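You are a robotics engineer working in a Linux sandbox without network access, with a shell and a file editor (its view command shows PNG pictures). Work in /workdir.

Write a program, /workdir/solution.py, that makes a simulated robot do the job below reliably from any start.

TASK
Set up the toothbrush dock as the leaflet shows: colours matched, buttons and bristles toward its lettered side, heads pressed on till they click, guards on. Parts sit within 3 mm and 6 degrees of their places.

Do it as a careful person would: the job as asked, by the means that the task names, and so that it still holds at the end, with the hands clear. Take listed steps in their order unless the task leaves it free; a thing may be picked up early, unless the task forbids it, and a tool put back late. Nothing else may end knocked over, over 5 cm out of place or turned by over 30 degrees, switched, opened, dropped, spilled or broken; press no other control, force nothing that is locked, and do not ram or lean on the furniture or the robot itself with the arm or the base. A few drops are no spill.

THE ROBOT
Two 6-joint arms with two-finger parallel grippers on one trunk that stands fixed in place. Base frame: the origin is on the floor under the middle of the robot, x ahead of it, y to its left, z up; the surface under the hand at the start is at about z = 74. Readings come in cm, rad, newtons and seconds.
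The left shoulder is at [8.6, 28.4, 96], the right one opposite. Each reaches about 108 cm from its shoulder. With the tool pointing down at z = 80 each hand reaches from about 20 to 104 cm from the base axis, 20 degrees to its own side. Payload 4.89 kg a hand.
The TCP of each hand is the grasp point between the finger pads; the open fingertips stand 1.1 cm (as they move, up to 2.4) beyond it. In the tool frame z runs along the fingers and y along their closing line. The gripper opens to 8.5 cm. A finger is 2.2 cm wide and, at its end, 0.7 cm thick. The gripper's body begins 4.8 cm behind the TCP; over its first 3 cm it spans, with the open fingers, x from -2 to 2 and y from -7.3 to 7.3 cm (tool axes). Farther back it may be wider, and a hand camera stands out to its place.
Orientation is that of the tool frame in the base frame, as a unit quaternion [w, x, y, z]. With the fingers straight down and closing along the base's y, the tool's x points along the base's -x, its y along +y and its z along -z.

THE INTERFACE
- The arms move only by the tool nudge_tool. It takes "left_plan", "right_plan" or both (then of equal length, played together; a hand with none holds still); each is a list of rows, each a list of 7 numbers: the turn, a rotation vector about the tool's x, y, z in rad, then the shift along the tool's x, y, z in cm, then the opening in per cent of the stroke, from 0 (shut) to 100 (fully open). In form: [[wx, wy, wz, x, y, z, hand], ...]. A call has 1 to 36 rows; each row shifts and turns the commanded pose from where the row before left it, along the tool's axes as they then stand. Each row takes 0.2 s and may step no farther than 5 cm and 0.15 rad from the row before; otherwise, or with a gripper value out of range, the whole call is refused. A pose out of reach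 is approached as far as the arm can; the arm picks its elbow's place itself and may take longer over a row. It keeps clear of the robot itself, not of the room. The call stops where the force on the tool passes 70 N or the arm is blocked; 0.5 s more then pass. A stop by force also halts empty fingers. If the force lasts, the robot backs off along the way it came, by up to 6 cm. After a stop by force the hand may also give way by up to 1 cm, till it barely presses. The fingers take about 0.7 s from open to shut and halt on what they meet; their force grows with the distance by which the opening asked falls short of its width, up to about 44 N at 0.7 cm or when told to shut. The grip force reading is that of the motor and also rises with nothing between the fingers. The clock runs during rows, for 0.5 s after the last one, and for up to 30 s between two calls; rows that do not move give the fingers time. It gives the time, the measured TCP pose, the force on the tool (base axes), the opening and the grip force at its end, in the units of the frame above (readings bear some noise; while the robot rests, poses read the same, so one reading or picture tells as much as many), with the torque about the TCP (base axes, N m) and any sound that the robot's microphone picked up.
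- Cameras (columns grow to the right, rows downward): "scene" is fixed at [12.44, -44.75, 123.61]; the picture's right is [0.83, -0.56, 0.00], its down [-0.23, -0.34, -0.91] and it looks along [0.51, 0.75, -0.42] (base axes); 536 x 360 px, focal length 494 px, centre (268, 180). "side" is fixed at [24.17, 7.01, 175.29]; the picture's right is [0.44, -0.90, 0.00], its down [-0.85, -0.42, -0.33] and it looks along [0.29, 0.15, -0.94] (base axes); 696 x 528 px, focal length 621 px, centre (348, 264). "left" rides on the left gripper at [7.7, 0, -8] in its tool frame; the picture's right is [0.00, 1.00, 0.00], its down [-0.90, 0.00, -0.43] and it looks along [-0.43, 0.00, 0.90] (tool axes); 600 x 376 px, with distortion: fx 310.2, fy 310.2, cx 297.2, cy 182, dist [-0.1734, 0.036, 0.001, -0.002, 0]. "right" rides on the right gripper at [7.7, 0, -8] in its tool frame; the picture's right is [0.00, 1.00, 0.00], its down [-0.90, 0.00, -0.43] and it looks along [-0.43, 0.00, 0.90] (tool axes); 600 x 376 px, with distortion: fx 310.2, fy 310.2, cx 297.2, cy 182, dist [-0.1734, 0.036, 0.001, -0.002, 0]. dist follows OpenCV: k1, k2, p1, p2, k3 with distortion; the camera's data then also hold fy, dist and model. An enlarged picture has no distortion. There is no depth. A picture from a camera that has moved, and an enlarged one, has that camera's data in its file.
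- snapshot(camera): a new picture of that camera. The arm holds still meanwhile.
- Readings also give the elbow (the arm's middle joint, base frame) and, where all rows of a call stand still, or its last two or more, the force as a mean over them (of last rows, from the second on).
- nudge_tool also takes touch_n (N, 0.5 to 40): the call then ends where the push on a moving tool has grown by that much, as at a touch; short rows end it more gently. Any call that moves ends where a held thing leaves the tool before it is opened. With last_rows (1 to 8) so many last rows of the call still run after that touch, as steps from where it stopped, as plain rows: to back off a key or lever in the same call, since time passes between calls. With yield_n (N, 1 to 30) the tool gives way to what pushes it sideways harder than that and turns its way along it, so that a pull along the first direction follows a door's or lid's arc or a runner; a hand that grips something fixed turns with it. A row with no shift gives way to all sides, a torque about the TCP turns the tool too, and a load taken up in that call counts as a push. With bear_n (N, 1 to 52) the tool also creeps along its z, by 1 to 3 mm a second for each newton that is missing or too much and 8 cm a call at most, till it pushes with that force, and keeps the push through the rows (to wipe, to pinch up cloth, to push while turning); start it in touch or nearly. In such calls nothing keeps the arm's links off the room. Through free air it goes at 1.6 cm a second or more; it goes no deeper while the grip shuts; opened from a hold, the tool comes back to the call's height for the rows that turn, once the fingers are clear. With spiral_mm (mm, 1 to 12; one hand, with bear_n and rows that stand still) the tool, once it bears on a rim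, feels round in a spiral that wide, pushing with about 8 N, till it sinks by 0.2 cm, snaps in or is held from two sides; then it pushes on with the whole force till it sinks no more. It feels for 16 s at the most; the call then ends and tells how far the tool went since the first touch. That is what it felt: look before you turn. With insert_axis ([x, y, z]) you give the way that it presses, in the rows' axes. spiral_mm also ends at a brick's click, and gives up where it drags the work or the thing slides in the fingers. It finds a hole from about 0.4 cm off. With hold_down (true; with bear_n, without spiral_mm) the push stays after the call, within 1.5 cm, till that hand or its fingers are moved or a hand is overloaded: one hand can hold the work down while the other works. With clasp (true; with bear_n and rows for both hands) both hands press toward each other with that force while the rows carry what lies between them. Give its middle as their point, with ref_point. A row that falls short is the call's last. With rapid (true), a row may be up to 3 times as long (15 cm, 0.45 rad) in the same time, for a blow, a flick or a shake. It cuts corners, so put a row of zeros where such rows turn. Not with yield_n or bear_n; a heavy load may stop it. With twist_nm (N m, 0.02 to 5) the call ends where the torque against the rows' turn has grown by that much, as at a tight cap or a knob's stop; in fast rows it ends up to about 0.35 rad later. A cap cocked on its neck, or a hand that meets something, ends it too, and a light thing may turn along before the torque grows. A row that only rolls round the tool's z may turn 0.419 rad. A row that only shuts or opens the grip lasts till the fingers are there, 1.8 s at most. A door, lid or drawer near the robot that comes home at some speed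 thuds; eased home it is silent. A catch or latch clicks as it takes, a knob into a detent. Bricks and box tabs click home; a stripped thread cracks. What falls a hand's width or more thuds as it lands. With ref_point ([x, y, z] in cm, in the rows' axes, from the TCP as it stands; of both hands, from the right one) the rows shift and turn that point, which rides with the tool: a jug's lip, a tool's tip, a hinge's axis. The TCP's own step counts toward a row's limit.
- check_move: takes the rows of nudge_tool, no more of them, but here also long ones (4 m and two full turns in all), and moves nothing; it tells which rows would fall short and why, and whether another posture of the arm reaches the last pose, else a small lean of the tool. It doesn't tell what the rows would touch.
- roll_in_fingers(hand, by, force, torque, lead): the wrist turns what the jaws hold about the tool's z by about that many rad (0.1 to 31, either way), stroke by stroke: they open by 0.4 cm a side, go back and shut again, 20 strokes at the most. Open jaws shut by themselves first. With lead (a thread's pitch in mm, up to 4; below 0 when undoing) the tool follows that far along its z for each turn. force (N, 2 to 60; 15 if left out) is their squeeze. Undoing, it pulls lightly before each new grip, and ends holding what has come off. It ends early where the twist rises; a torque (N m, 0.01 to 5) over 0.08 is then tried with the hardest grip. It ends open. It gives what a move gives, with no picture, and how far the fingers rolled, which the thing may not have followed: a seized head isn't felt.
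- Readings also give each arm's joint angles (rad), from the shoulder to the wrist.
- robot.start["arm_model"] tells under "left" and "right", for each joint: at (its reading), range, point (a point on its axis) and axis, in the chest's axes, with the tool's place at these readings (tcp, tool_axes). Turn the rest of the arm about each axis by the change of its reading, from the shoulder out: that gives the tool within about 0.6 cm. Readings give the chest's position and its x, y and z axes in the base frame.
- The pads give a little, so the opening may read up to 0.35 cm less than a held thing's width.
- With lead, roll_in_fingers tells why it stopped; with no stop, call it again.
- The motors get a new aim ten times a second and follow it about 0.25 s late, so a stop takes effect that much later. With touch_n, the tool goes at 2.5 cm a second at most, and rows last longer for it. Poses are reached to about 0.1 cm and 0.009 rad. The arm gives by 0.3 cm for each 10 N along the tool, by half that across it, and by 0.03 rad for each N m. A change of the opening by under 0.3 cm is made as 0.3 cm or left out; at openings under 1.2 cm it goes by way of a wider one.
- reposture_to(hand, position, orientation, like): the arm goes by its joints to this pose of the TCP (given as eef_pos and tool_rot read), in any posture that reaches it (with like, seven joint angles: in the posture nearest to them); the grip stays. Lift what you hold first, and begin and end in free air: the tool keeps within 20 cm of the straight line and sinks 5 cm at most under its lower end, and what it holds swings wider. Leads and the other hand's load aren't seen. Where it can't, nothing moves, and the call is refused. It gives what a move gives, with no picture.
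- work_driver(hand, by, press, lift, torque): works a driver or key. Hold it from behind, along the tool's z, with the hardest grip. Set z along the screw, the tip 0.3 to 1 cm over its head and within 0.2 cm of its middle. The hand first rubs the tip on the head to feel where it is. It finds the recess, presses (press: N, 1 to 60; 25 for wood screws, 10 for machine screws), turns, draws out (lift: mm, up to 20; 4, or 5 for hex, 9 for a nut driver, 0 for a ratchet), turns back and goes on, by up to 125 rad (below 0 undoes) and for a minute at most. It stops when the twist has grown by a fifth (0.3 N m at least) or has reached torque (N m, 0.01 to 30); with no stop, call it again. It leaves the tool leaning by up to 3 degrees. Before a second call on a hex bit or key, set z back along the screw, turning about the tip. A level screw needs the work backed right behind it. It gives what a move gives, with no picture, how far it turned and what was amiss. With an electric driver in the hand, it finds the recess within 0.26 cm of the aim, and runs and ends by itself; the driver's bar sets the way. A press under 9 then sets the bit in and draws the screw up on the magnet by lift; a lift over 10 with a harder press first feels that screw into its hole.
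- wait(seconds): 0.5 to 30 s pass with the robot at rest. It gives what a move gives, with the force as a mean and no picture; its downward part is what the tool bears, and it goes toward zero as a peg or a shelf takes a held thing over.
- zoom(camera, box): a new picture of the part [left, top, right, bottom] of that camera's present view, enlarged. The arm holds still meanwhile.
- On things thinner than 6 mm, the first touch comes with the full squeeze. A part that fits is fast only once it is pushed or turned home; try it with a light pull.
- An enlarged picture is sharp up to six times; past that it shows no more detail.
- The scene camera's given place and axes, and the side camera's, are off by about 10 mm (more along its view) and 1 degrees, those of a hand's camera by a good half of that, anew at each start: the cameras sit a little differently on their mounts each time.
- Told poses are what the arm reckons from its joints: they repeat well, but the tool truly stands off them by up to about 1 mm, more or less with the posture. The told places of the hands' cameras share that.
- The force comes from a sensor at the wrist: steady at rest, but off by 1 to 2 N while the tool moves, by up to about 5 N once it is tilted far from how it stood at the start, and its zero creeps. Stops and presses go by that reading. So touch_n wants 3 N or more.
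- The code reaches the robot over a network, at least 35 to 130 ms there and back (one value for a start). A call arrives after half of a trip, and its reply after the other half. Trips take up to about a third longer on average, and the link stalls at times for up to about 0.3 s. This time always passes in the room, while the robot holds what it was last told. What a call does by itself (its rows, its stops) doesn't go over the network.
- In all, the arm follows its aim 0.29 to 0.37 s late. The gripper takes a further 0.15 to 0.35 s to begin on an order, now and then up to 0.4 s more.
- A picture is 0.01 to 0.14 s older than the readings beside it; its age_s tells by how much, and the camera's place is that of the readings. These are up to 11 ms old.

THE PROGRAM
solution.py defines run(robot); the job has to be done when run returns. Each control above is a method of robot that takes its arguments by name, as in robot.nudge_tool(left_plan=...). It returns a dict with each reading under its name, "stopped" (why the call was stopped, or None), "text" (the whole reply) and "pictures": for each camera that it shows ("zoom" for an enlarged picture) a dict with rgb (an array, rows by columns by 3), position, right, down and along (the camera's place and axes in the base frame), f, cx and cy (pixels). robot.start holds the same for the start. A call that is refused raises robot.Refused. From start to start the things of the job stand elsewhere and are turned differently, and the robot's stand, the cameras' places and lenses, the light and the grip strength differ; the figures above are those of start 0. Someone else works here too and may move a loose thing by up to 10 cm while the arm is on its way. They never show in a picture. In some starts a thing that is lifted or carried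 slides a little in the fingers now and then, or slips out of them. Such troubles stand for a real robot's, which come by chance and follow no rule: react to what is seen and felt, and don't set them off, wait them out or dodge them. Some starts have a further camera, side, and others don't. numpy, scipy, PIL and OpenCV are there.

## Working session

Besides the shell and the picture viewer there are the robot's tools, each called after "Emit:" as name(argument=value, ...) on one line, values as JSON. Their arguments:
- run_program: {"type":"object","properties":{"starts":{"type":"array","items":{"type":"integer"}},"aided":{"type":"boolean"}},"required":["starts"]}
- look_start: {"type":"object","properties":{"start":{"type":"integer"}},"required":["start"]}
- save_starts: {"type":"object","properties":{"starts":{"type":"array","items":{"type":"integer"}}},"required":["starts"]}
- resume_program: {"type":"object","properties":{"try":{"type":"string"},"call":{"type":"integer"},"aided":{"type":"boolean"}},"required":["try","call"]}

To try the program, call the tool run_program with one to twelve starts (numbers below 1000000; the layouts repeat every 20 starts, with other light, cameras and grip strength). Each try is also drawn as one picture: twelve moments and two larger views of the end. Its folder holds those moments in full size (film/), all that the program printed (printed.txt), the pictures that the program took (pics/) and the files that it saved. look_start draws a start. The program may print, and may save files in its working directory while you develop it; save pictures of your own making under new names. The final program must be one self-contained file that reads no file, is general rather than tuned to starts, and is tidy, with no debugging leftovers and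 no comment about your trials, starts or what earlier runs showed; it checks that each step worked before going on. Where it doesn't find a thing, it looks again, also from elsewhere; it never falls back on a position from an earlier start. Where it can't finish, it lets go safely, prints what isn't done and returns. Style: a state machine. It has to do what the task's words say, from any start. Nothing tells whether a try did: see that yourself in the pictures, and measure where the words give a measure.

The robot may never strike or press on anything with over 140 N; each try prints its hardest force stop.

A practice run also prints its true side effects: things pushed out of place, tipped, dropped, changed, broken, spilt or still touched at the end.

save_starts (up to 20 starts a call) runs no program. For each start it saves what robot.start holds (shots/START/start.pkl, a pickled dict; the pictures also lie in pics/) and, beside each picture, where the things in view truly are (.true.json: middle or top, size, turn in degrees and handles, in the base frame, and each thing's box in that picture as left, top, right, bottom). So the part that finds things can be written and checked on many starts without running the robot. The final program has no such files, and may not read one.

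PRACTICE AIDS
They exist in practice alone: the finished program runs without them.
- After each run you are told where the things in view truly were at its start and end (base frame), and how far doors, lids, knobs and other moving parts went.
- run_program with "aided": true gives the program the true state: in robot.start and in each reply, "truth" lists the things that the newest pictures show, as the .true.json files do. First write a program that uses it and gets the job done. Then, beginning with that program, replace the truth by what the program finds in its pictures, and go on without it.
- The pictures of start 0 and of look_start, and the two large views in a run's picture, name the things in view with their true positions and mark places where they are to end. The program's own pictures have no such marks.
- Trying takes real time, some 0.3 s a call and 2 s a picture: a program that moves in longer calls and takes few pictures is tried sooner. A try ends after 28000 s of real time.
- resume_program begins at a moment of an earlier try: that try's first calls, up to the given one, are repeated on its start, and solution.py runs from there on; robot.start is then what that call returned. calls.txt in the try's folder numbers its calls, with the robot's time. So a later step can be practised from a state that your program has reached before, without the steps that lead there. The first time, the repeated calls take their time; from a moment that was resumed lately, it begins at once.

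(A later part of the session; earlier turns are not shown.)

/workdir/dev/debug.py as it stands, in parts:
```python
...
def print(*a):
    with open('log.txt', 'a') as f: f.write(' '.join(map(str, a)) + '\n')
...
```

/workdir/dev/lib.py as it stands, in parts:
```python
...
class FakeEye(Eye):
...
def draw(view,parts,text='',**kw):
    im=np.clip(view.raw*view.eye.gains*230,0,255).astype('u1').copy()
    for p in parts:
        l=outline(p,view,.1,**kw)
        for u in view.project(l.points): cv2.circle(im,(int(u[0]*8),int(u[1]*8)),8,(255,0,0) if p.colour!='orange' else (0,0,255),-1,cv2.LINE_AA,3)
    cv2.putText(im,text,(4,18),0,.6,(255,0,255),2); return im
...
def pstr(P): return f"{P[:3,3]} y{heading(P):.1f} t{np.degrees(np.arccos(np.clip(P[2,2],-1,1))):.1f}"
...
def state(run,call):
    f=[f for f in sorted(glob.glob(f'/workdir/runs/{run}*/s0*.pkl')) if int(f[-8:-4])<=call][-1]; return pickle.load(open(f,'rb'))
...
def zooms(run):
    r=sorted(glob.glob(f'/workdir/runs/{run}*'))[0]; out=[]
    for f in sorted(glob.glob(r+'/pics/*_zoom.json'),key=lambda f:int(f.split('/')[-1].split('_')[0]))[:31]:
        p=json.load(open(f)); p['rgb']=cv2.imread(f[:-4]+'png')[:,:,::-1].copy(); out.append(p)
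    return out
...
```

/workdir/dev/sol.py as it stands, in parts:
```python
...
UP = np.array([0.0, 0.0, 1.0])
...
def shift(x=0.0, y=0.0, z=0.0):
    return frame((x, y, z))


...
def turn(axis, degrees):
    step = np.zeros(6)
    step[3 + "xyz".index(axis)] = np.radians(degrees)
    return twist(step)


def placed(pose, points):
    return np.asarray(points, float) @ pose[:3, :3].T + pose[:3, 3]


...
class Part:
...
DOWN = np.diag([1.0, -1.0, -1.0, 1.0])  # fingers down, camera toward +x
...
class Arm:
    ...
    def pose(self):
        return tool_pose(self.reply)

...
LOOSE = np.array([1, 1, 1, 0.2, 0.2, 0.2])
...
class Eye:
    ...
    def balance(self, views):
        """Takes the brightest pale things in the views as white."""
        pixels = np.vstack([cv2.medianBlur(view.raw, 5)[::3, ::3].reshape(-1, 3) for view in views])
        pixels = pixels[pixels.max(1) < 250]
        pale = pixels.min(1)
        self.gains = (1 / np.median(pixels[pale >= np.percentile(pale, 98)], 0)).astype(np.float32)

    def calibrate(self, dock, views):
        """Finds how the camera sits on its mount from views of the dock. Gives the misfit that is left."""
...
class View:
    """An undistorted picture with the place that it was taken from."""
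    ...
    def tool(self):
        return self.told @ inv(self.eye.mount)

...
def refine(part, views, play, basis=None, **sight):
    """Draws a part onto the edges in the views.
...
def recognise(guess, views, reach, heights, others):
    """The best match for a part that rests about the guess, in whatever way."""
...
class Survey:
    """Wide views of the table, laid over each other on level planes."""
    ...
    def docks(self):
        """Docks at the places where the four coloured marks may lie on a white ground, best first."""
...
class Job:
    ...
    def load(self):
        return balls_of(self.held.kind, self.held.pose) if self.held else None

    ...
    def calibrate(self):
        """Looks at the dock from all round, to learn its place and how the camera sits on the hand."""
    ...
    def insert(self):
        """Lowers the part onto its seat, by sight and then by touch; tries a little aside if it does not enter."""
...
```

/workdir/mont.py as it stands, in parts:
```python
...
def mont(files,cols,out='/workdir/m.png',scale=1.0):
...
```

View /workdir/runs/041_start118/film.png

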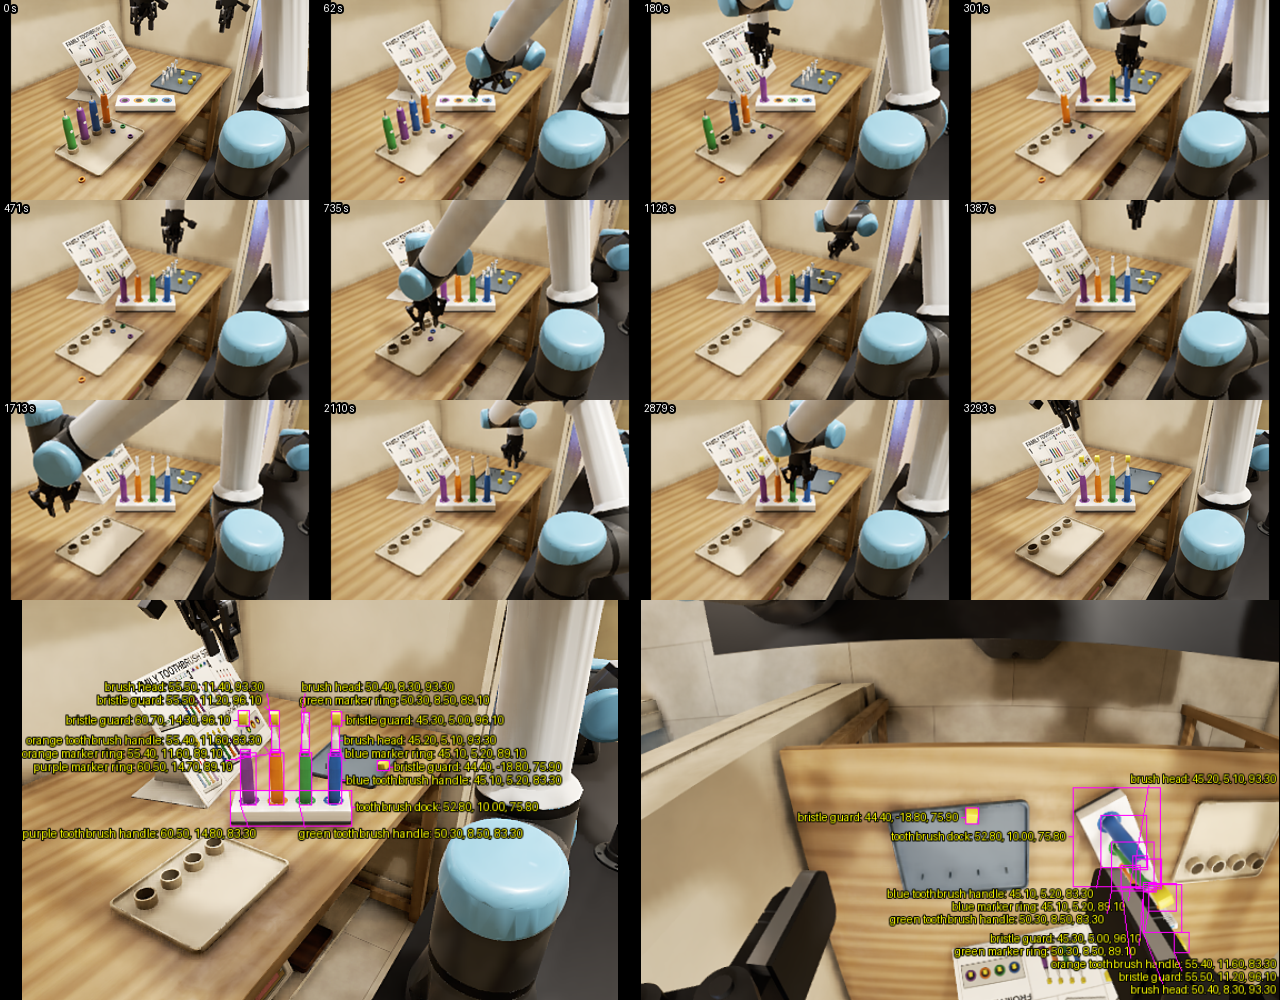

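```bash
cd /workdir && ls runs/041_start118 && ls runs/041_start118/pics | wc -l && ls runs/041_start118/pics | tail -5 && head -8 runs/041_start118/calls.txt | cut -c1-250 && cat dev/debug.py && cat mont.py && cat dev/f.sh
```

```text
calls.txt
film
film.png
pics
printed.txt
solution.py
988
991_zoom.png
997_zoom.json
997_zoom.png
999_zoom.json
999_zoom.png
1 2.3 s nudge_tool
2 3.5 s nudge_tool
3 5.4 s nudge_tool
4 5.4 s zoom
5 7.7 s nudge_tool
6 7.8 s zoom
7 10.4 s nudge_tool
8 10.5 s zoom


# ---- development hooks
import pickle, time, os, traceback
np.set_printoptions(precision=2, suppress=True, linewidth=200)
_LOG = []
def print(*a):
    with open('log.txt', 'a') as f: f.write(' '.join(map(str, a)) + '\n')
DBG = dict(n=0, calls=0, job=None)
def _draw(view, parts, text, **kw):
    im = np.clip(view.raw * view.eye.gains * 230, 0, 255).astype('u1').copy()
    for p in parts:
        for u in view.project(outline(p, view, .1, **kw).points):
            cv2.circle(im, (int(u[0] * 8), int(u[1] * 8)), 6, (255, 0, 0) if p.colour != 'orange' else (0, 0, 255), -1, cv2.LINE_AA, 3)
    cv2.putText(im, text, (4, 18), 0, .55, (255, 0, 255), 2); return im
def _pose(P):
    return f"{P[:3,3]} y{heading(P):.1f} t{np.degrees(np.arccos(np.clip(P[2,2],-1,1))):.1f}"
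def _pack(v): return (dict(rgb=v.raw,f=v.f,cx=v.centre[0],cy=v.centre[1],position=v.told[:3,3],right=v.told[:3,0],down=v.told[:3,1],along=v.told[:3,2]),v.gap,None if v.held is None else (v.held.kind,v.held.colour,v.held.pose))
def _truth(p):
    T = [t for t in DBG.get('truth', []) if p.kind in t['name'].split()[-1]]
    if not T: return ''
    c = p.middle - (0, 0, 1.8) * np.array(p.kind == 'dock'); t = min(T, key=lambda t: norm(np.array(t['centre']) - c))
    return f" | T{np.array(t['centre'])-c} y{t['yaw']-90:.0f} t{t['tilt']}"
def _note(tag, guess, views, m, extra, **kw):
    DBG['n'] += 1; n = DBG['n']; e = DBG['job'].eye
    print(f"   #{n} {tag} {m.part} {_pose(m.part.pose)} d{(m.part.middle-guess.middle)} e{m.edges:.2f} ev{m.evidence:.0f}{'' if (m.sure if tag == 'recognise' else m.good) else ' BAD'}{_truth(m.part)}")
    cv2.imwrite(f"f{n:03d}.jpg", np.hstack([_draw(v, [m.part], f"{n} {tag}", **kw) for v in views])[:, :, ::-1])
    pickle.dump(dict(tag=tag, guess=(guess.kind, guess.colour, guess.pose), pose=m.part.pose, views=[_pack(v) for v in views], eye=(e.mount, e.error, e.gains),
                     others=[(p.kind, p.colour, p.pose) for p in kw.get('others', ())], extra=extra), open(f"f{n:03d}.pkl", 'wb'))
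_locate, _recognise = locate, recognise
def locate(guesses, views, reach, heights, play, basis=None, **o):
    import sys
    m = _locate(guesses, views, reach, heights, play, basis, **o); who = sys._getframe(1).f_code.co_name
    if who in ('approach', 'measure_seat', 'dock_at', 'review', 'search_dock'):
        _note(who, guesses[0], views, m, (reach, heights, play, basis, o.get('above')), **o)
    return m
def recognise(guess, views, reach, heights, others):
    m = _recognise(guess, views, reach, heights, others); _note('recognise', guess, views, m, (reach, heights), others=others); return m
class Counted:
    def __init__(s, r): s.r = r; s.start = r.start; s.Refused = r.Refused
    def __getattr__(s, k):
        def f(**kw):
            DBG['calls'] += 1; r = getattr(s.r, k)(**kw)
            if 'truth' in r and r.get('pictures'): DBG['truth'] = r['truth']
            if r.get('heard'): print('   heard', r['heard'], r['left_eef_pos'], r['left_force'])
            if r['stopped']: print('   stop', r['stopped'][:75], r['left_eef_pos'], r['left_force'])
            return r
        return f
def _save(job, name):
    b = job.bench; P = lambda p: p and (p.kind, p.colour, p.pose)
    pickle.dump(dict(state=name, done=b.done, tried=b.tried, dock=P(b.dock), table=b.table, stands=[P(s) for s in b.stands], eye=(job.eye.mount, job.eye.error, job.eye.gains, job.eye.pictures, job.eye.lens),
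                     aim=job.arm.aim, opening=job.arm.opening, held=P(job.held), calibrated=job.calibrated), open(f"s{DBG['calls']:04d}.pkl", 'wb'))
def _wrap(name):
    f = getattr(Job, name)
    def g(self):
        print(f"[{DBG['calls']} t{self.arm.reply['time_s']:.0f} cpu{time.process_time():.0f}] {name}")
        if name in ('take_stock', 'recover'): _save(self, name)
        r = f(self)
        if name in ('choose', 'reconsider') and self.grasp: q = self.grasp; print(f"   {q.part} cost {q.cost:.1f} gap {q.gap:.1f} tool {_pose(q.tool@DOWN)} rel {(inv(q.tool)@q.part.pose)[:3,3]}")
        if name == 'pick' and self.held: print(f"   gap {self.arm.gap} held {_pose(DOWN@self.held.pose)}")
        if name == 'carry' and self.goal: print(f"   to {self.goal.socket} {_pose(self.goal.part.pose)} cost {self.goal.cost:.1f}")
        if name == 'calibrate': print('   ', untwist(self.eye.error), _pose(self.bench.dock.pose))
        if name == 'survey':
            e = self.eye; pickle.dump(([_pack(v) for v in self.overview.views], (e.mount, e.error, e.gains), self.bench.done), open(f"survey{self.counts['surveys']}.pkl", 'wb'))
        return r
    g.__name__ = name; setattr(Job, name, g)
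for _n in 'start survey find_dock calibrate measure_dock take_stock search_dock reconsider choose approach pick carry insert press release put_down check review recover give_up let_down finish'.split(): _wrap(_n)
_in = in_fingers
def in_fingers(held, height, views, trusted=False):
    m, slid = _in(held, height, views, trusted); view = views[0]
    _note('SLID' if slid else 'held', held.at(view.tool @ held.pose), views, m, held.pose)
    print('       in tool', _pose(DOWN @ inv(view.tool) @ m.part.pose)); return m, slid
_lu = Job.line_up
def _line(self, aside):
    r = _lu(self, aside); print('   seated tool', r); return r
Job.line_up = _line
def run(robot):
    job = DBG['job'] = Job(Counted(robot))
    if 'HOOK' in globals(): HOOK(job)
    job.run()
import sys
from PIL import Image, ImageDraw
def mont(files,cols,out='/workdir/m.png',scale=1.0):
    ims=[Image.open(f).convert('RGB') if isinstance(f,str) else Image.fromarray(f) for f in files]
    ims=[i.resize((int(i.width*scale),int(i.height*scale)),Image.LANCZOS) for i in ims]
    w=max(i.width for i in ims);h=max(i.height for i in ims)
    W=Image.new('RGB',(w*cols,h*((len(ims)+cols-1)//cols)))
    for k,i in enumerate(ims):
        W.paste(i,((k%cols)*w,(k//cols)*h))
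        if isinstance(files[k],str): ImageDraw.Draw(W).text(((k%cols)*w+2,(k//cols)*h+2),files[k].split('/')[-1],fill=(255,0,255))
    W.save(out)
if __name__=='__main__':
    mont(sys.argv[3:],int(sys.argv[1]),scale=float(sys.argv[2]))
#!/bin/bash
# f.sh RUN COLS SCALE n n n
r=$(ls -d /workdir/runs/$1*|head -1); c=$2; s=$3; shift 3; python3 /workdir/mont.py $c $s $(for n in "$@"; do printf "$r/f%03d.jpg " $n; done)
```

```bash
cd /workdir && awk '{print}' runs/041_start118/calls.txt | grep -v -e 'nudge_tool$' -e 'zoom$' | head -20; cat runs/041_start118/pics/999_zoom.json; python3 - <<'E'
import json,glob,re,numpy as np
fs=sorted(glob.glob('runs/041_start118/pics/*_zoom.json'),key=lambda f:int(f.split('/')[-1].split('_')[0]))
T={int(l.split()[0]):float(l.split()[1]) for l in open('runs/041_start118/calls.txt')}
print(len(fs))
out=[]
for f in fs:
    j=json.load(open(f)); n=int(f.split('/')[-1].split('_')[0])
    p=np.array(j['position']);a=np.array(j['along'])
    hit=p+a*(76-p[2])/a[2]
    out.append(f"{n}:{T.get(n,0):.0f}s f{j['f']:.0f} ({hit[0]:.0f},{hit[1]:.0f})")
# only the starts of surveys
prev=0
for f,o in zip(fs,out):
    j=json.load(open(f))
    wide=j['f']<400 and abs(j['position'][2]-116)<1.5
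    if wide and not prev: print(o)
    prev=wide
E
```

```text
738 1779.9 s reposture_to
{"position": [51.42, 6.55, 113.29], "right": [-0.641, 0.7676, -0.0006], "down": [0.6939, 0.5798, 0.427], "along": [0.3281, 0.2733, -0.9043], "f": 585.9, "cx": 296.6, "cy": 70.4, "age_s": 0.049}490
5:8s f245 (58,-5)
276:670s f245 (53,-2)
461:1109s f245 (53,-6)
635:1511s f245 (58,-5)
704:1666s f245 (53,-2)
740:1782s f245 (53,-6)
801:1969s f245 (58,-5)
1045:2478s f245 (53,-2)
1084:2558s f245 (53,-6)
1131:2676s f245 (58,-5)
1181:2790s f245 (53,-2)
1211:2861s f245 (53,-6)
1270:2987s f245 (59,-5)
1301:3071s f245 (53,-3)
1330:3115s f245 (53,-6)
1378:3224s f245 (59,-5)
1435:0s f245 (53,-6)
```

```bash
cd /workdir && cat dev/mkstate.py dev/resume.py dev/lab3.py dev/lib.py
```

```text
"""mkstate.py RUN CALL : state for resuming RUN at CALL (last state saved at or before it)."""
import sys,os; sys.path.insert(0,'/workdir/dev')
from lib import *
run,call=sys.argv[1],int(sys.argv[2]); os.makedirs('/workdir/dev/states',exist_ok=True)
t=float(open(glob.glob(f'/workdir/runs/{run}*/calls.txt')[0]).read().split('\n')[call-1].split()[1])
if glob.glob(f'/workdir/runs/{run}*/s0*.pkl'): st=state(run,call)
else:
    P=zooms(run); eye=FakeEye(); eye.mount=state('026_start41',100)['eye'][0]
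    V=[View(p,8.5,None,eye) for p in P[:15]]; eye.balance(V[:8]); dock=Survey(V[:8]).docks()[0]; print('rms',eye.calibrate(dock,V[8:15]),pstr(dock.pose))
    st=dict(done=eval(sys.argv[3]),tried=set(),dock=('dock',None,dock.pose),table=dock.pose[2,3]-DOCK_HEIGHT,stands=state('026_start41',500)['stands'],eye=(eye.mount,eye.error,eye.gains,1),opening=35.)
st['time']=t; pickle.dump(st,open(f'/workdir/dev/states/{run}_{call}.pkl','wb')); print(t,sorted(st['done']),st['tried'],st['opening'])


def run(robot):
    import glob
    c = Counted(robot); c.start = {**robot.start, **c.snapshot(camera='left')}
    job = DBG['job'] = Job(c); b, e = job.bench, job.eye
    key = None
    for f in sorted(glob.glob('/workdir/dev/states/*.pkl')):
        st = pickle.load(open(f, 'rb'))
        if abs(st['time'] - robot.start['time_s']) < 0.6: key = f; break
    print('state', key, robot.start['time_s'])
    b.done, b.tried, b.dock, b.table = set(st['done']), set(st['tried']), Part(*st['dock']), st['table']
    b.stands = [Part(*s) for s in st['stands']]; b.cabinet = b.dock.pose[0, 3] + 21
    e.error, e.gains = st["eye"][1:3]; job.calibrated = True
    job.arm.opening = st['opening']; job.counts['surveys'] = 1
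    job.start = lambda: job.survey
    if 'HOOK' in globals(): HOOK(job)
    job.run()


def HOOK(job):
    globals()['MOST_TROUBLES'] = 3
    stock0 = job.take_stock; kind = job.bench.step
    def take_stock(): return job.finish if job.bench.step != kind else stock0()
    job.take_stock = take_stock
import sys,glob,pickle,time
sys.path[:0]=['/workdir','/workdir/dev']
from mont import mont
exec(''.join(open(f).read() for f in sorted(glob.glob('/workdir/src/[a-z]_*.py'))))
_src=open('/workdir/dev/collect.py').read(); exec(_src[:_src.index('def run')])
np.set_printoptions(precision=3,suppress=True,linewidth=200)
class FakeEye(Eye):
    def __init__(s): s.error=np.eye(4); s.gains=np.full(3,1/255,'f4')
def load(run):
    rec,T=pickle.load(open(glob.glob(f'/workdir/runs/{run}*/rec.pkl')[0],'rb'))
    eye=FakeEye(); V={}
    ms=[inv(r[3])@camera_pose(r[1]) for r in rec]; eye.mount=ms[0]@twist(np.mean([untwist(inv(ms[0])@m) for m in ms],0))
    for tag,pic,gap,pose,aim in rec: V.setdefault(tag,[]).append(View(pic,gap,None,eye)); V[tag][-1].aim=aim
    eye.balance(V['survey']); parts=truth_parts(T); dock=[p for p in parts if p.kind=='dock'][0]
    true=dock.pose.copy(); eye.rms=eye.calibrate(dock,V['cal']); eye.off=dock.pose@inv(true)
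    return eye,V,parts,dock
def draw(view,parts,text='',**kw):
    im=np.clip(view.raw*view.eye.gains*230,0,255).astype('u1').copy()
    for p in parts:
        l=outline(p,view,.1,**kw)
        for u in view.project(l.points): cv2.circle(im,(int(u[0]*8),int(u[1]*8)),8,(255,0,0) if p.colour!='orange' else (0,0,255),-1,cv2.LINE_AA,3)
    cv2.putText(im,text,(4,18),0,.6,(255,0,255),2); return im
def unpack(vs,e):
    eye=FakeEye(); eye.mount,eye.error,eye.gains=e[:3]
    return eye,[View(p,g,None if h is None else Part(*h),eye) for p,g,h in vs]
def fit(run,n):
    d=pickle.load(open(glob.glob(f'/workdir/runs/{run}*/f{n:03d}.pkl')[0],'rb'))
    d['eye'],d['views']=unpack(d['views'],d['eye']); d['guess']=Part(*d['guess']); d['others']=[Part(*o) for o in d['others']]; d['part']=d['guess'].at(d['pose']); return d
def pstr(P): return f"{P[:3,3]} y{heading(P):.1f} t{np.degrees(np.arccos(np.clip(P[2,2],-1,1))):.1f}"
def survey(run,n):
    vs,e,done=pickle.load(open(glob.glob(f'/workdir/runs/{run}*/survey{n}.pkl')[0],'rb'))
    eye,views=unpack(vs,e); s=Survey(views); b=Bench(); b.done=done; b.dock=s.docks()[0]; return s,b
def state(run,call):
    f=[f for f in sorted(glob.glob(f'/workdir/runs/{run}*/s0*.pkl')) if int(f[-8:-4])<=call][-1]; return pickle.load(open(f,'rb'))
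def bench_at(run,n,call):
    st=state(run,call); vs,e,_=pickle.load(open(glob.glob(f'/workdir/runs/{run}*/survey{n}.pkl')[0],'rb')); eye,views=unpack(vs,e)
    b=Bench(); b.done,b.tried,b.dock,b.table=set(st['done']),set(st['tried']),Part(*st['dock']),st['table']; b.stands=[Part(*s) for s in st['stands']]; b.cabinet=b.dock.pose[0,3]+21
    b.chart(Survey(views)); return b
import json
def zooms(run):
    r=sorted(glob.glob(f'/workdir/runs/{run}*'))[0]; out=[]
    for f in sorted(glob.glob(r+'/pics/*_zoom.json'),key=lambda f:int(f.split('/')[-1].split('_')[0]))[:31]:
        p=json.load(open(f)); p['rgb']=cv2.imread(f[:-4]+'png')[:,:,::-1].copy(); out.append(p)
    return out
def calset(run,second=False):
    P=zooms(run); st=pickle.load(open(sorted(glob.glob(sorted(glob.glob(f'/workdir/runs/{run}*'))[0]+'/s0*.pkl'))[-1],'rb')); eye=FakeEye(); eye.mount=st['eye'][0]
    V=[View(p,8.5,None,eye) for p in P]; V=V[15:] if second else V; eye.balance(V[:8]); return eye,Survey(V[:8]),V[8:15]
```

```bash
cd /workdir && cat > dev/pm.py <<'E'
# pm.py RUN FROM TO COLS SCALE : montage of the non-survey pictures
import sys,glob,json
sys.path.insert(0,'/workdir'); from mont import mont
r=sorted(glob.glob(f'/workdir/runs/{sys.argv[1]}*'))[0]; a,b=int(sys.argv[2]),int(sys.argv[3])
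fs=[f for f in sorted(glob.glob(r+'/pics/*_zoom.png'),key=lambda f:int(f.split('/')[-1].split('_')[0])) if a<=int(f.split('/')[-1].split('_')[0])<=b]
if len(sys.argv)<7: fs=[f for f in fs if not (lambda j:j['f']<260 and abs(j['position'][2]-116)<1.5)(json.load(open(f[:-3]+'json')))]
print(len(fs)); mont(fs,int(sys.argv[4]),scale=float(sys.argv[5]))
E
python3 dev/pm.py 041_start118 1000 1440 7 0.36
```

```text
98
```

View /workdir/m.png

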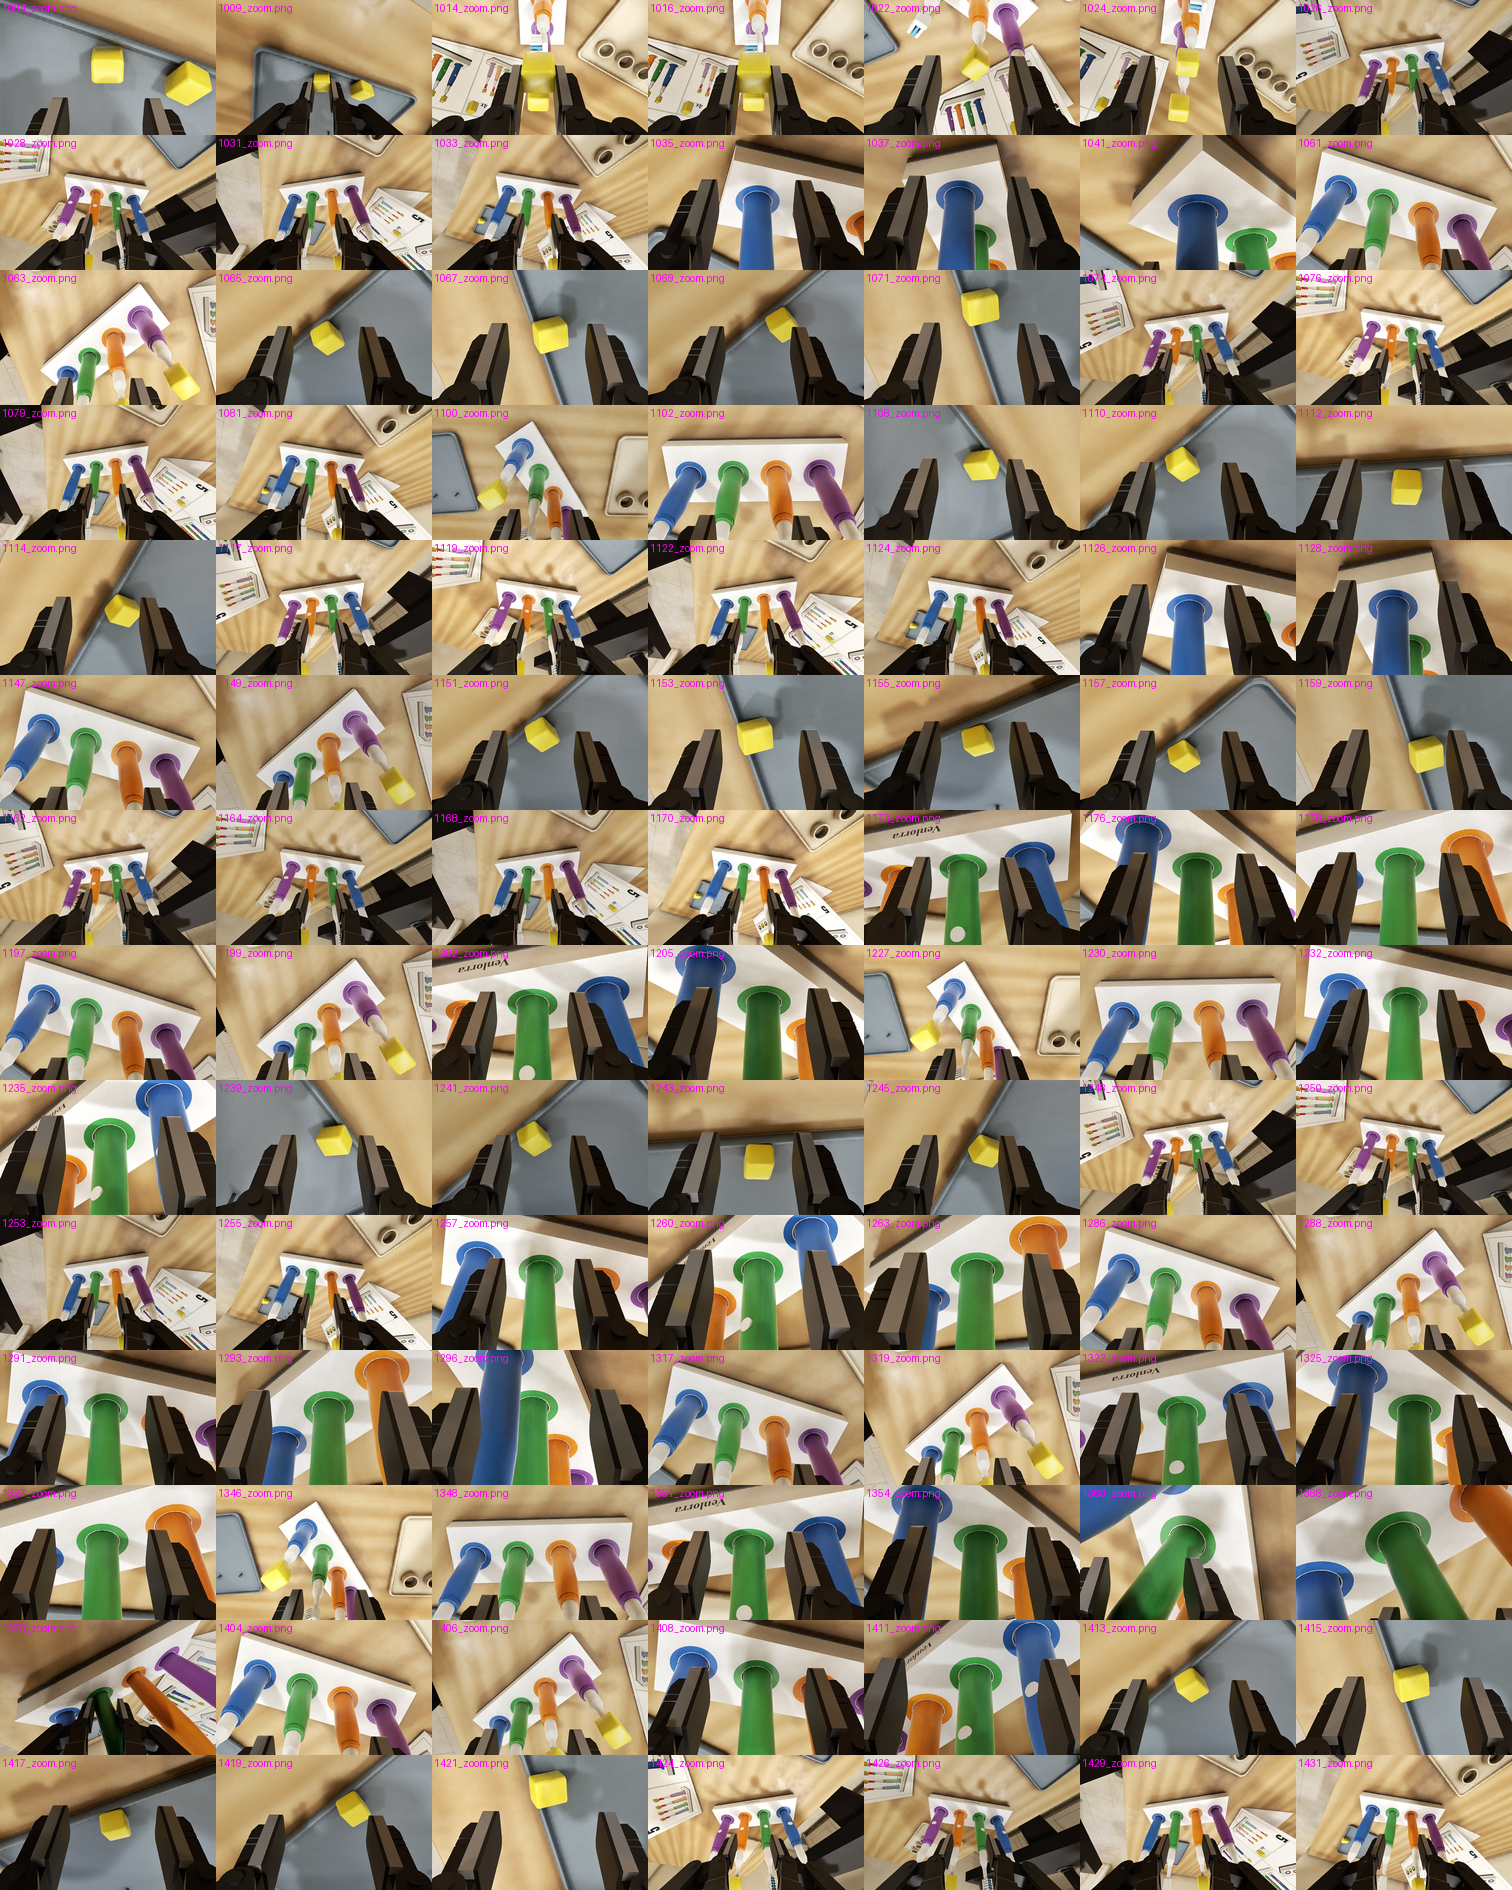

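```bash
cd /workdir && cat > dev/plain.py <<'E'
# helpers for plain runs (pictures only)
import sys; sys.path.insert(0,'/workdir/dev')
from lib import *
def pic(run,n):
    r=sorted(glob.glob(f'/workdir/runs/{run}*'))[0]; f=f'{r}/pics/{n:03d}_zoom'
    p=json.load(open(f+'.json')); p['rgb']=cv2.imread(f+'.png')[:,:,::-1].copy(); return p
def plain_eye(run):
    c=f'/workdir/dev/states/eye_{run}.pk'
    eye=FakeEye(); eye.mount=state('026_start41',100)['eye'][0]
    try: eye.error,eye.gains,pose=pickle.load(open(c,'rb')); return eye,Part('dock',None,pose)
    except FileNotFoundError: pass
    V=[View(p,8.5,None,eye) for p in zooms(run)[:15]]; eye.balance(V[:8]); dock=Survey(V[:8]).docks()[0]; print('rms',eye.calibrate(dock,V[8:15]),pstr(dock.pose))
    pickle.dump((eye.error,eye.gains,dock.pose),open(c,'wb')); return eye,dock
def views(run,eye,ns,gap=3.4): return [View(pic(run,n),gap,None,eye) for n in ns]
E
cat > dev/t40.py <<'E'
from plain import *
run='041_start118'; eye,dock=plain_eye(run); ims=[]
for ns in ((1065,1067),(1108,1110),(1112,1114),(1151,1153)):
    V=views(run,eye,ns); g=Part('guard',None,shift(44.4,-18.8,74.6))
    m=recognise(g,V,1.3,(-.3,0,.3),[]); print(ns,pstr(m.part.pose),m[1:])
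    m2=refine(m.part,V,LOOSE); m2=refine(m2.part,V,LOOSE); print('   loose',pstr(m2.part.pose),m2[1:])
    ims+=[draw(v,[m.part])[60:330,130:470] for v in V]+[draw(v,[m2.part])[60:330,130:470] for v in V]
mont(ims,4)
E
cd dev && python3 t40.py
```

```text
rms 0.007722939775603352 [52.836  9.927 77.498] y-58.3 t0.0
(1065, 1067) [ 45.676 -18.809  75.619] y96.5 t90.0 (np.float64(94.00218386111041), np.float64(0.5518819579050033), np.float64(0.8318224549293518))
   loose [ 45.656 -18.758  75.738] y97.0 t90.2 (np.float64(90.26792180407865), np.float64(0.5500511727230875), np.float64(0.8385333716869354))
(1108, 1110) [ 45.491 -18.824  75.835] y-88.0 t90.0 (np.float64(76.7289710593006), np.float64(0.49501265289805374), np.float64(0.7451915442943573))
   loose [ 45.457 -19.018  75.361] y-95.8 t69.6 (np.float64(153.96442286399278), np.float64(0.9055872462146335), np.float64(0.9208610653877258))
(1112, 1114) [ 43.21  -18.808  75.899] y-94.1 t90.0 (np.float64(50.466029473034425), np.float64(0.4602564714622124), np.float64(0.5723623335361481))
   loose [ 43.276 -18.795  76.01 ] y-94.6 t102.7 (np.float64(90.71542601475485), np.float64(0.5728744491489083), np.float64(0.6912335753440857))
(1151, 1153) [ 45.692 -18.872  75.628] y94.1 t90.0 (np.float64(109.86964618368226), np.float64(0.6214000833719929), np.float64(0.8423814177513123))
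   loose [ 45.666 -18.844  75.619] y95.2 t88.3 (np.float64(106.01029413107922), np.float64(0.6044736156512542), np.float64(0.8518707454204559))
```

View /workdir/m.png

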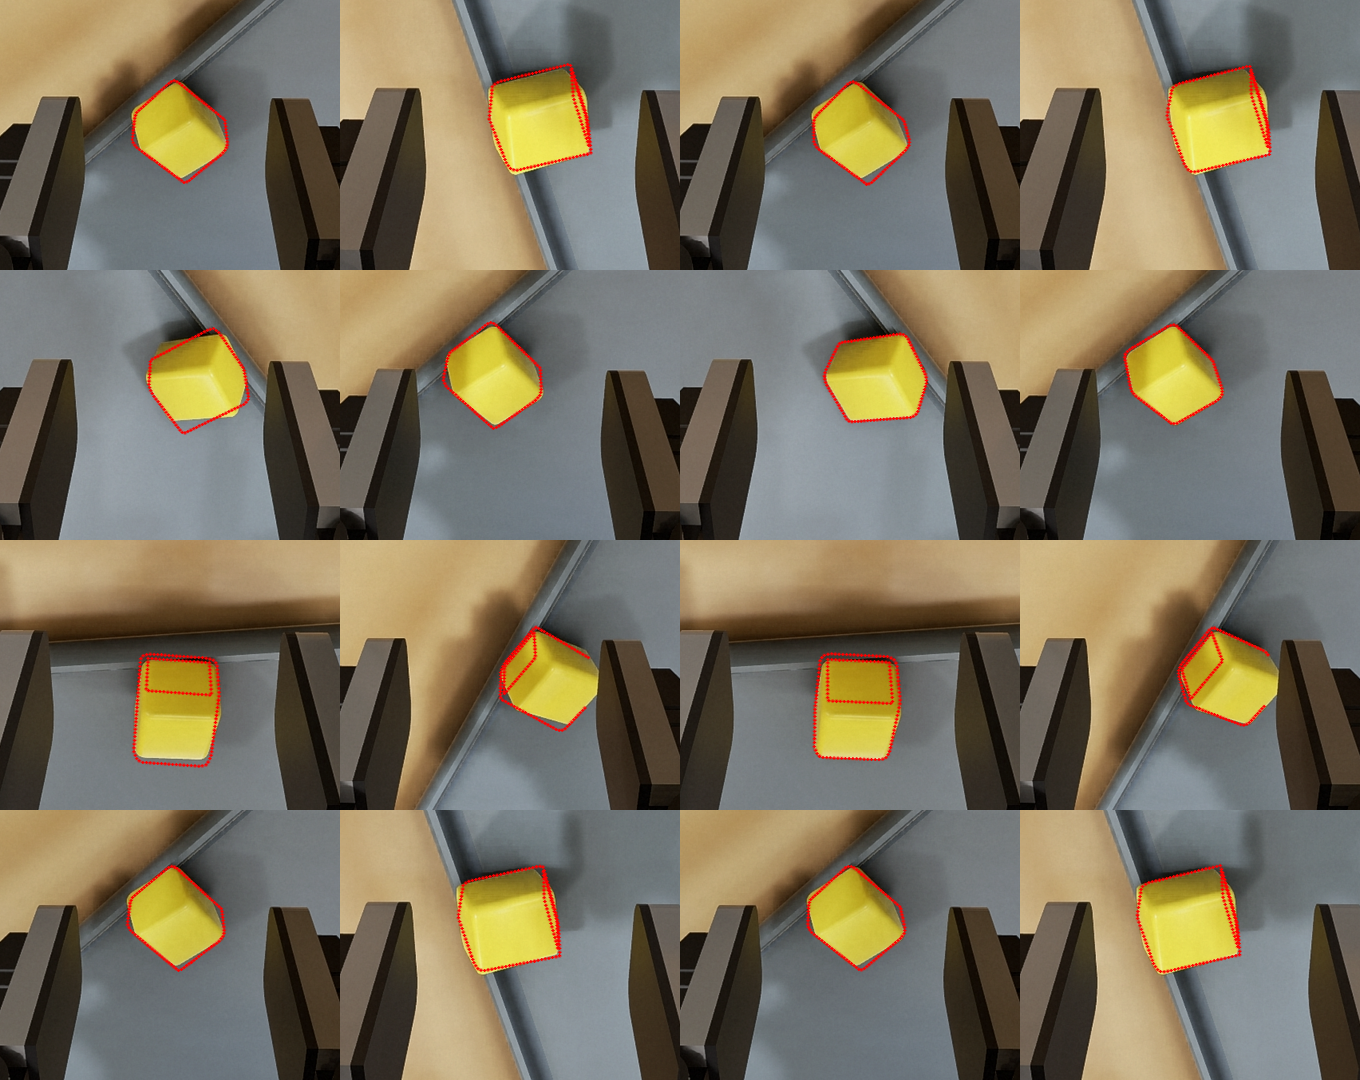

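```bash
cd /workdir && python3 dev/pm.py 041_start118 560 900 8 0.32
```

```text
75
```

View /workdir/m.png

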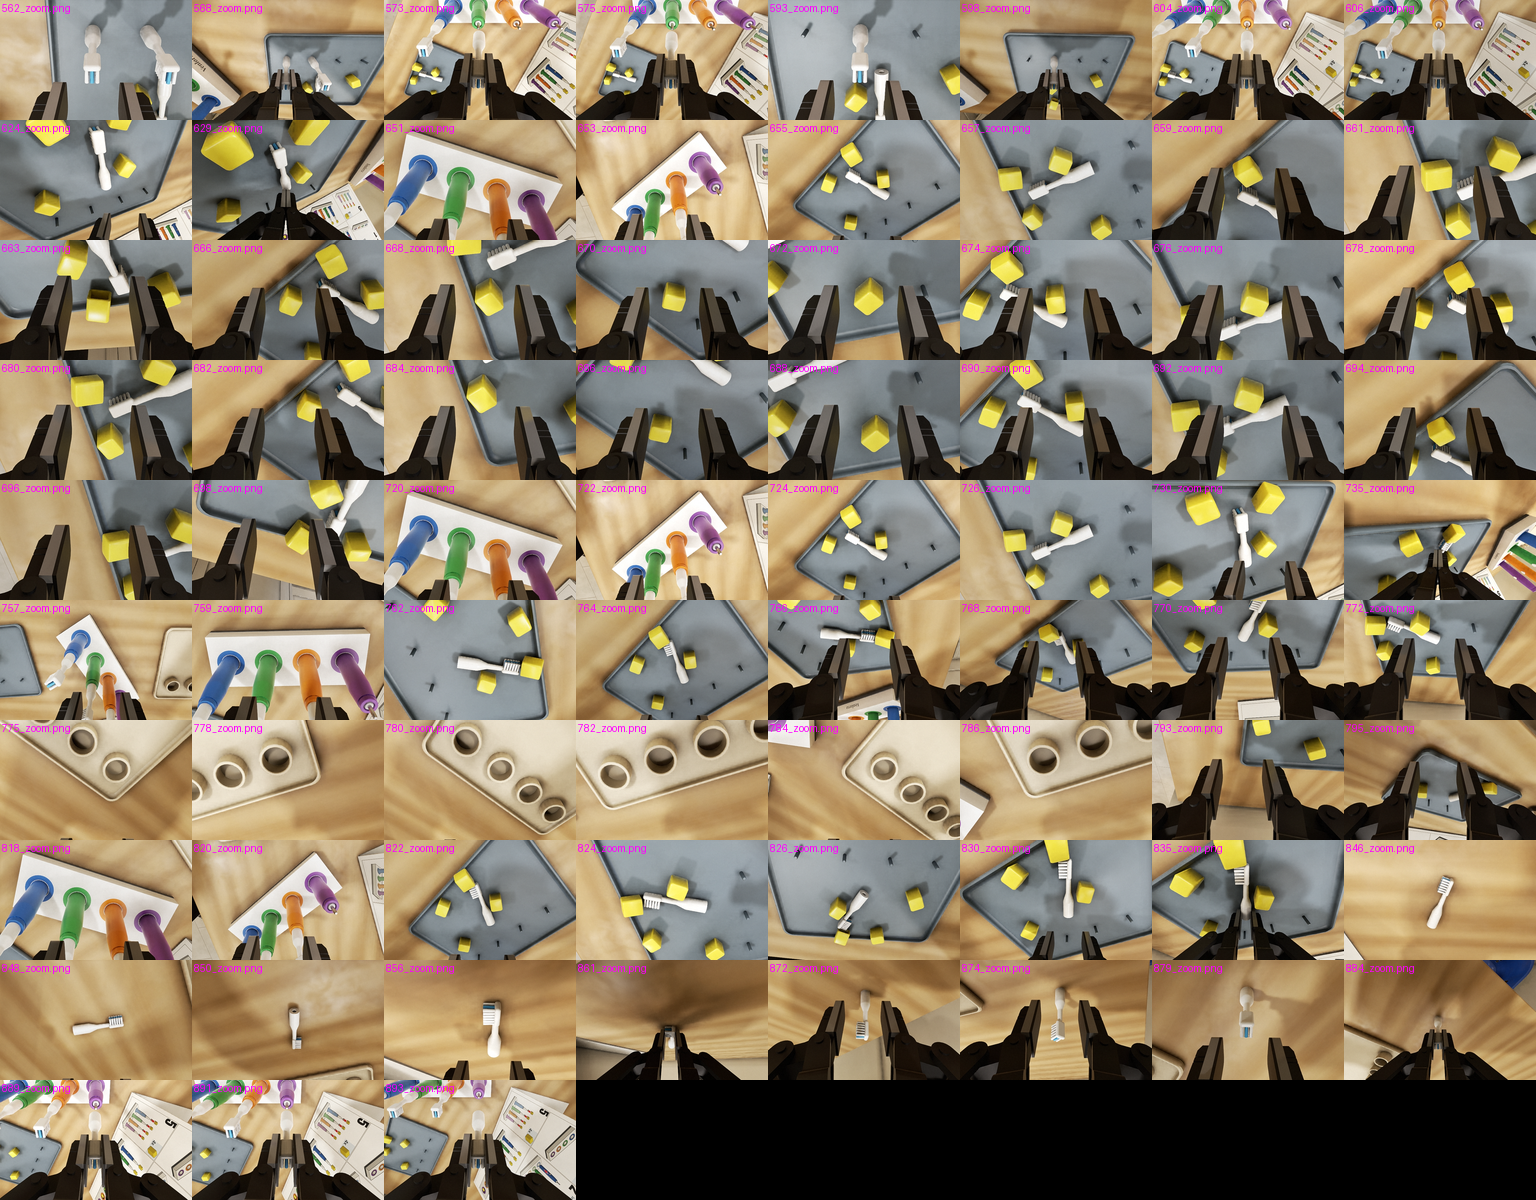

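```bash
cd /workdir && p=runs/041_start118/pics; python3 mont.py 3 0.9 $p/624_zoom.png $p/629_zoom.png $p/657_zoom.png $p/730_zoom.png $p/735_zoom.png $p/762_zoom.png $p/830_zoom.png $p/835_zoom.png $p/824_zoom.png; cat > dev/t41.py <<'E'
from plain import *
run='041_start118'; eye,dock=plain_eye(run)
for n in (624,629,730,735,830,835):
    v=views(run,eye,[n])[0]; print(n,pstr(v.tool@DOWN), v.tool[:3,2])
for ns in ((655,657),(724,726),(822,824,826)):
    V=views(run,eye,ns)
    best=max((recognise(Part('head',None,shift(48,-15,75.4)@turn('z',a)@turn('y',90)@shift(z=-4)),V,1.3,(0,),[]) for a in (20,60,100,140)),key=evidence)
    print(ns,pstr(best.part.pose),best.part.pose[:3,2],best.part.pose[:3,0],best[1:],best.part.floor, placed(best.part.pose,1.3*UP))
E
cd dev; python3 t41.py
```

```text
624 [ 52.461 -20.864  83.34 ] y175.2 t35.3 [ 0.373  0.441 -0.816]
629 [ 52.526 -20.8    78.37 ] y175.2 t35.3 [ 0.375  0.441 -0.816]
730 [ 47.943 -21.603  83.125] y-171.7 t29.7 [ 0.139  0.475 -0.869]
735 [ 47.665 -21.426  78.106] y-171.7 t29.7 [ 0.139  0.475 -0.869]
830 [ 52.576 -20.495  82.329] y159.7 t10.1 [ 0.166 -0.055 -0.985]
835 [ 52.544 -20.376  77.308] y159.8 t10.1 [ 0.163 -0.067 -0.984]
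(655, 657) [ 47.267 -19.692  74.698] y-17.9 t93.3 [ 0.11   0.992 -0.057] [ 0.262 -0.084 -0.961] (np.float64(17.58671966979783), np.float64(0.10210828720553158), np.float64(1.0)) 73.06012941279013 [ 47.41  -18.402  74.624]
(724, 726) [ 44.133 -15.223  74.995] y-161.4 t97.2 [ 0.666 -0.735 -0.125] [-0.285 -0.096 -0.954] (np.float64(26.098723812740296), np.float64(0.10718064684058445), np.float64(0.9751448333263397)) 72.8610224577849 [ 44.999 -16.179  74.832]
(822, 824, 826) [ 45.404 -16.823  74.431] y-121.9 t89.0 [ 0.838 -0.545  0.017] [-0.338 -0.544 -0.768] (np.float64(100.21658290573222), np.float64(0.22768623532209004), np.float64(0.878991981347402)) 73.34755491000807 [ 46.494 -17.532  74.454]
```

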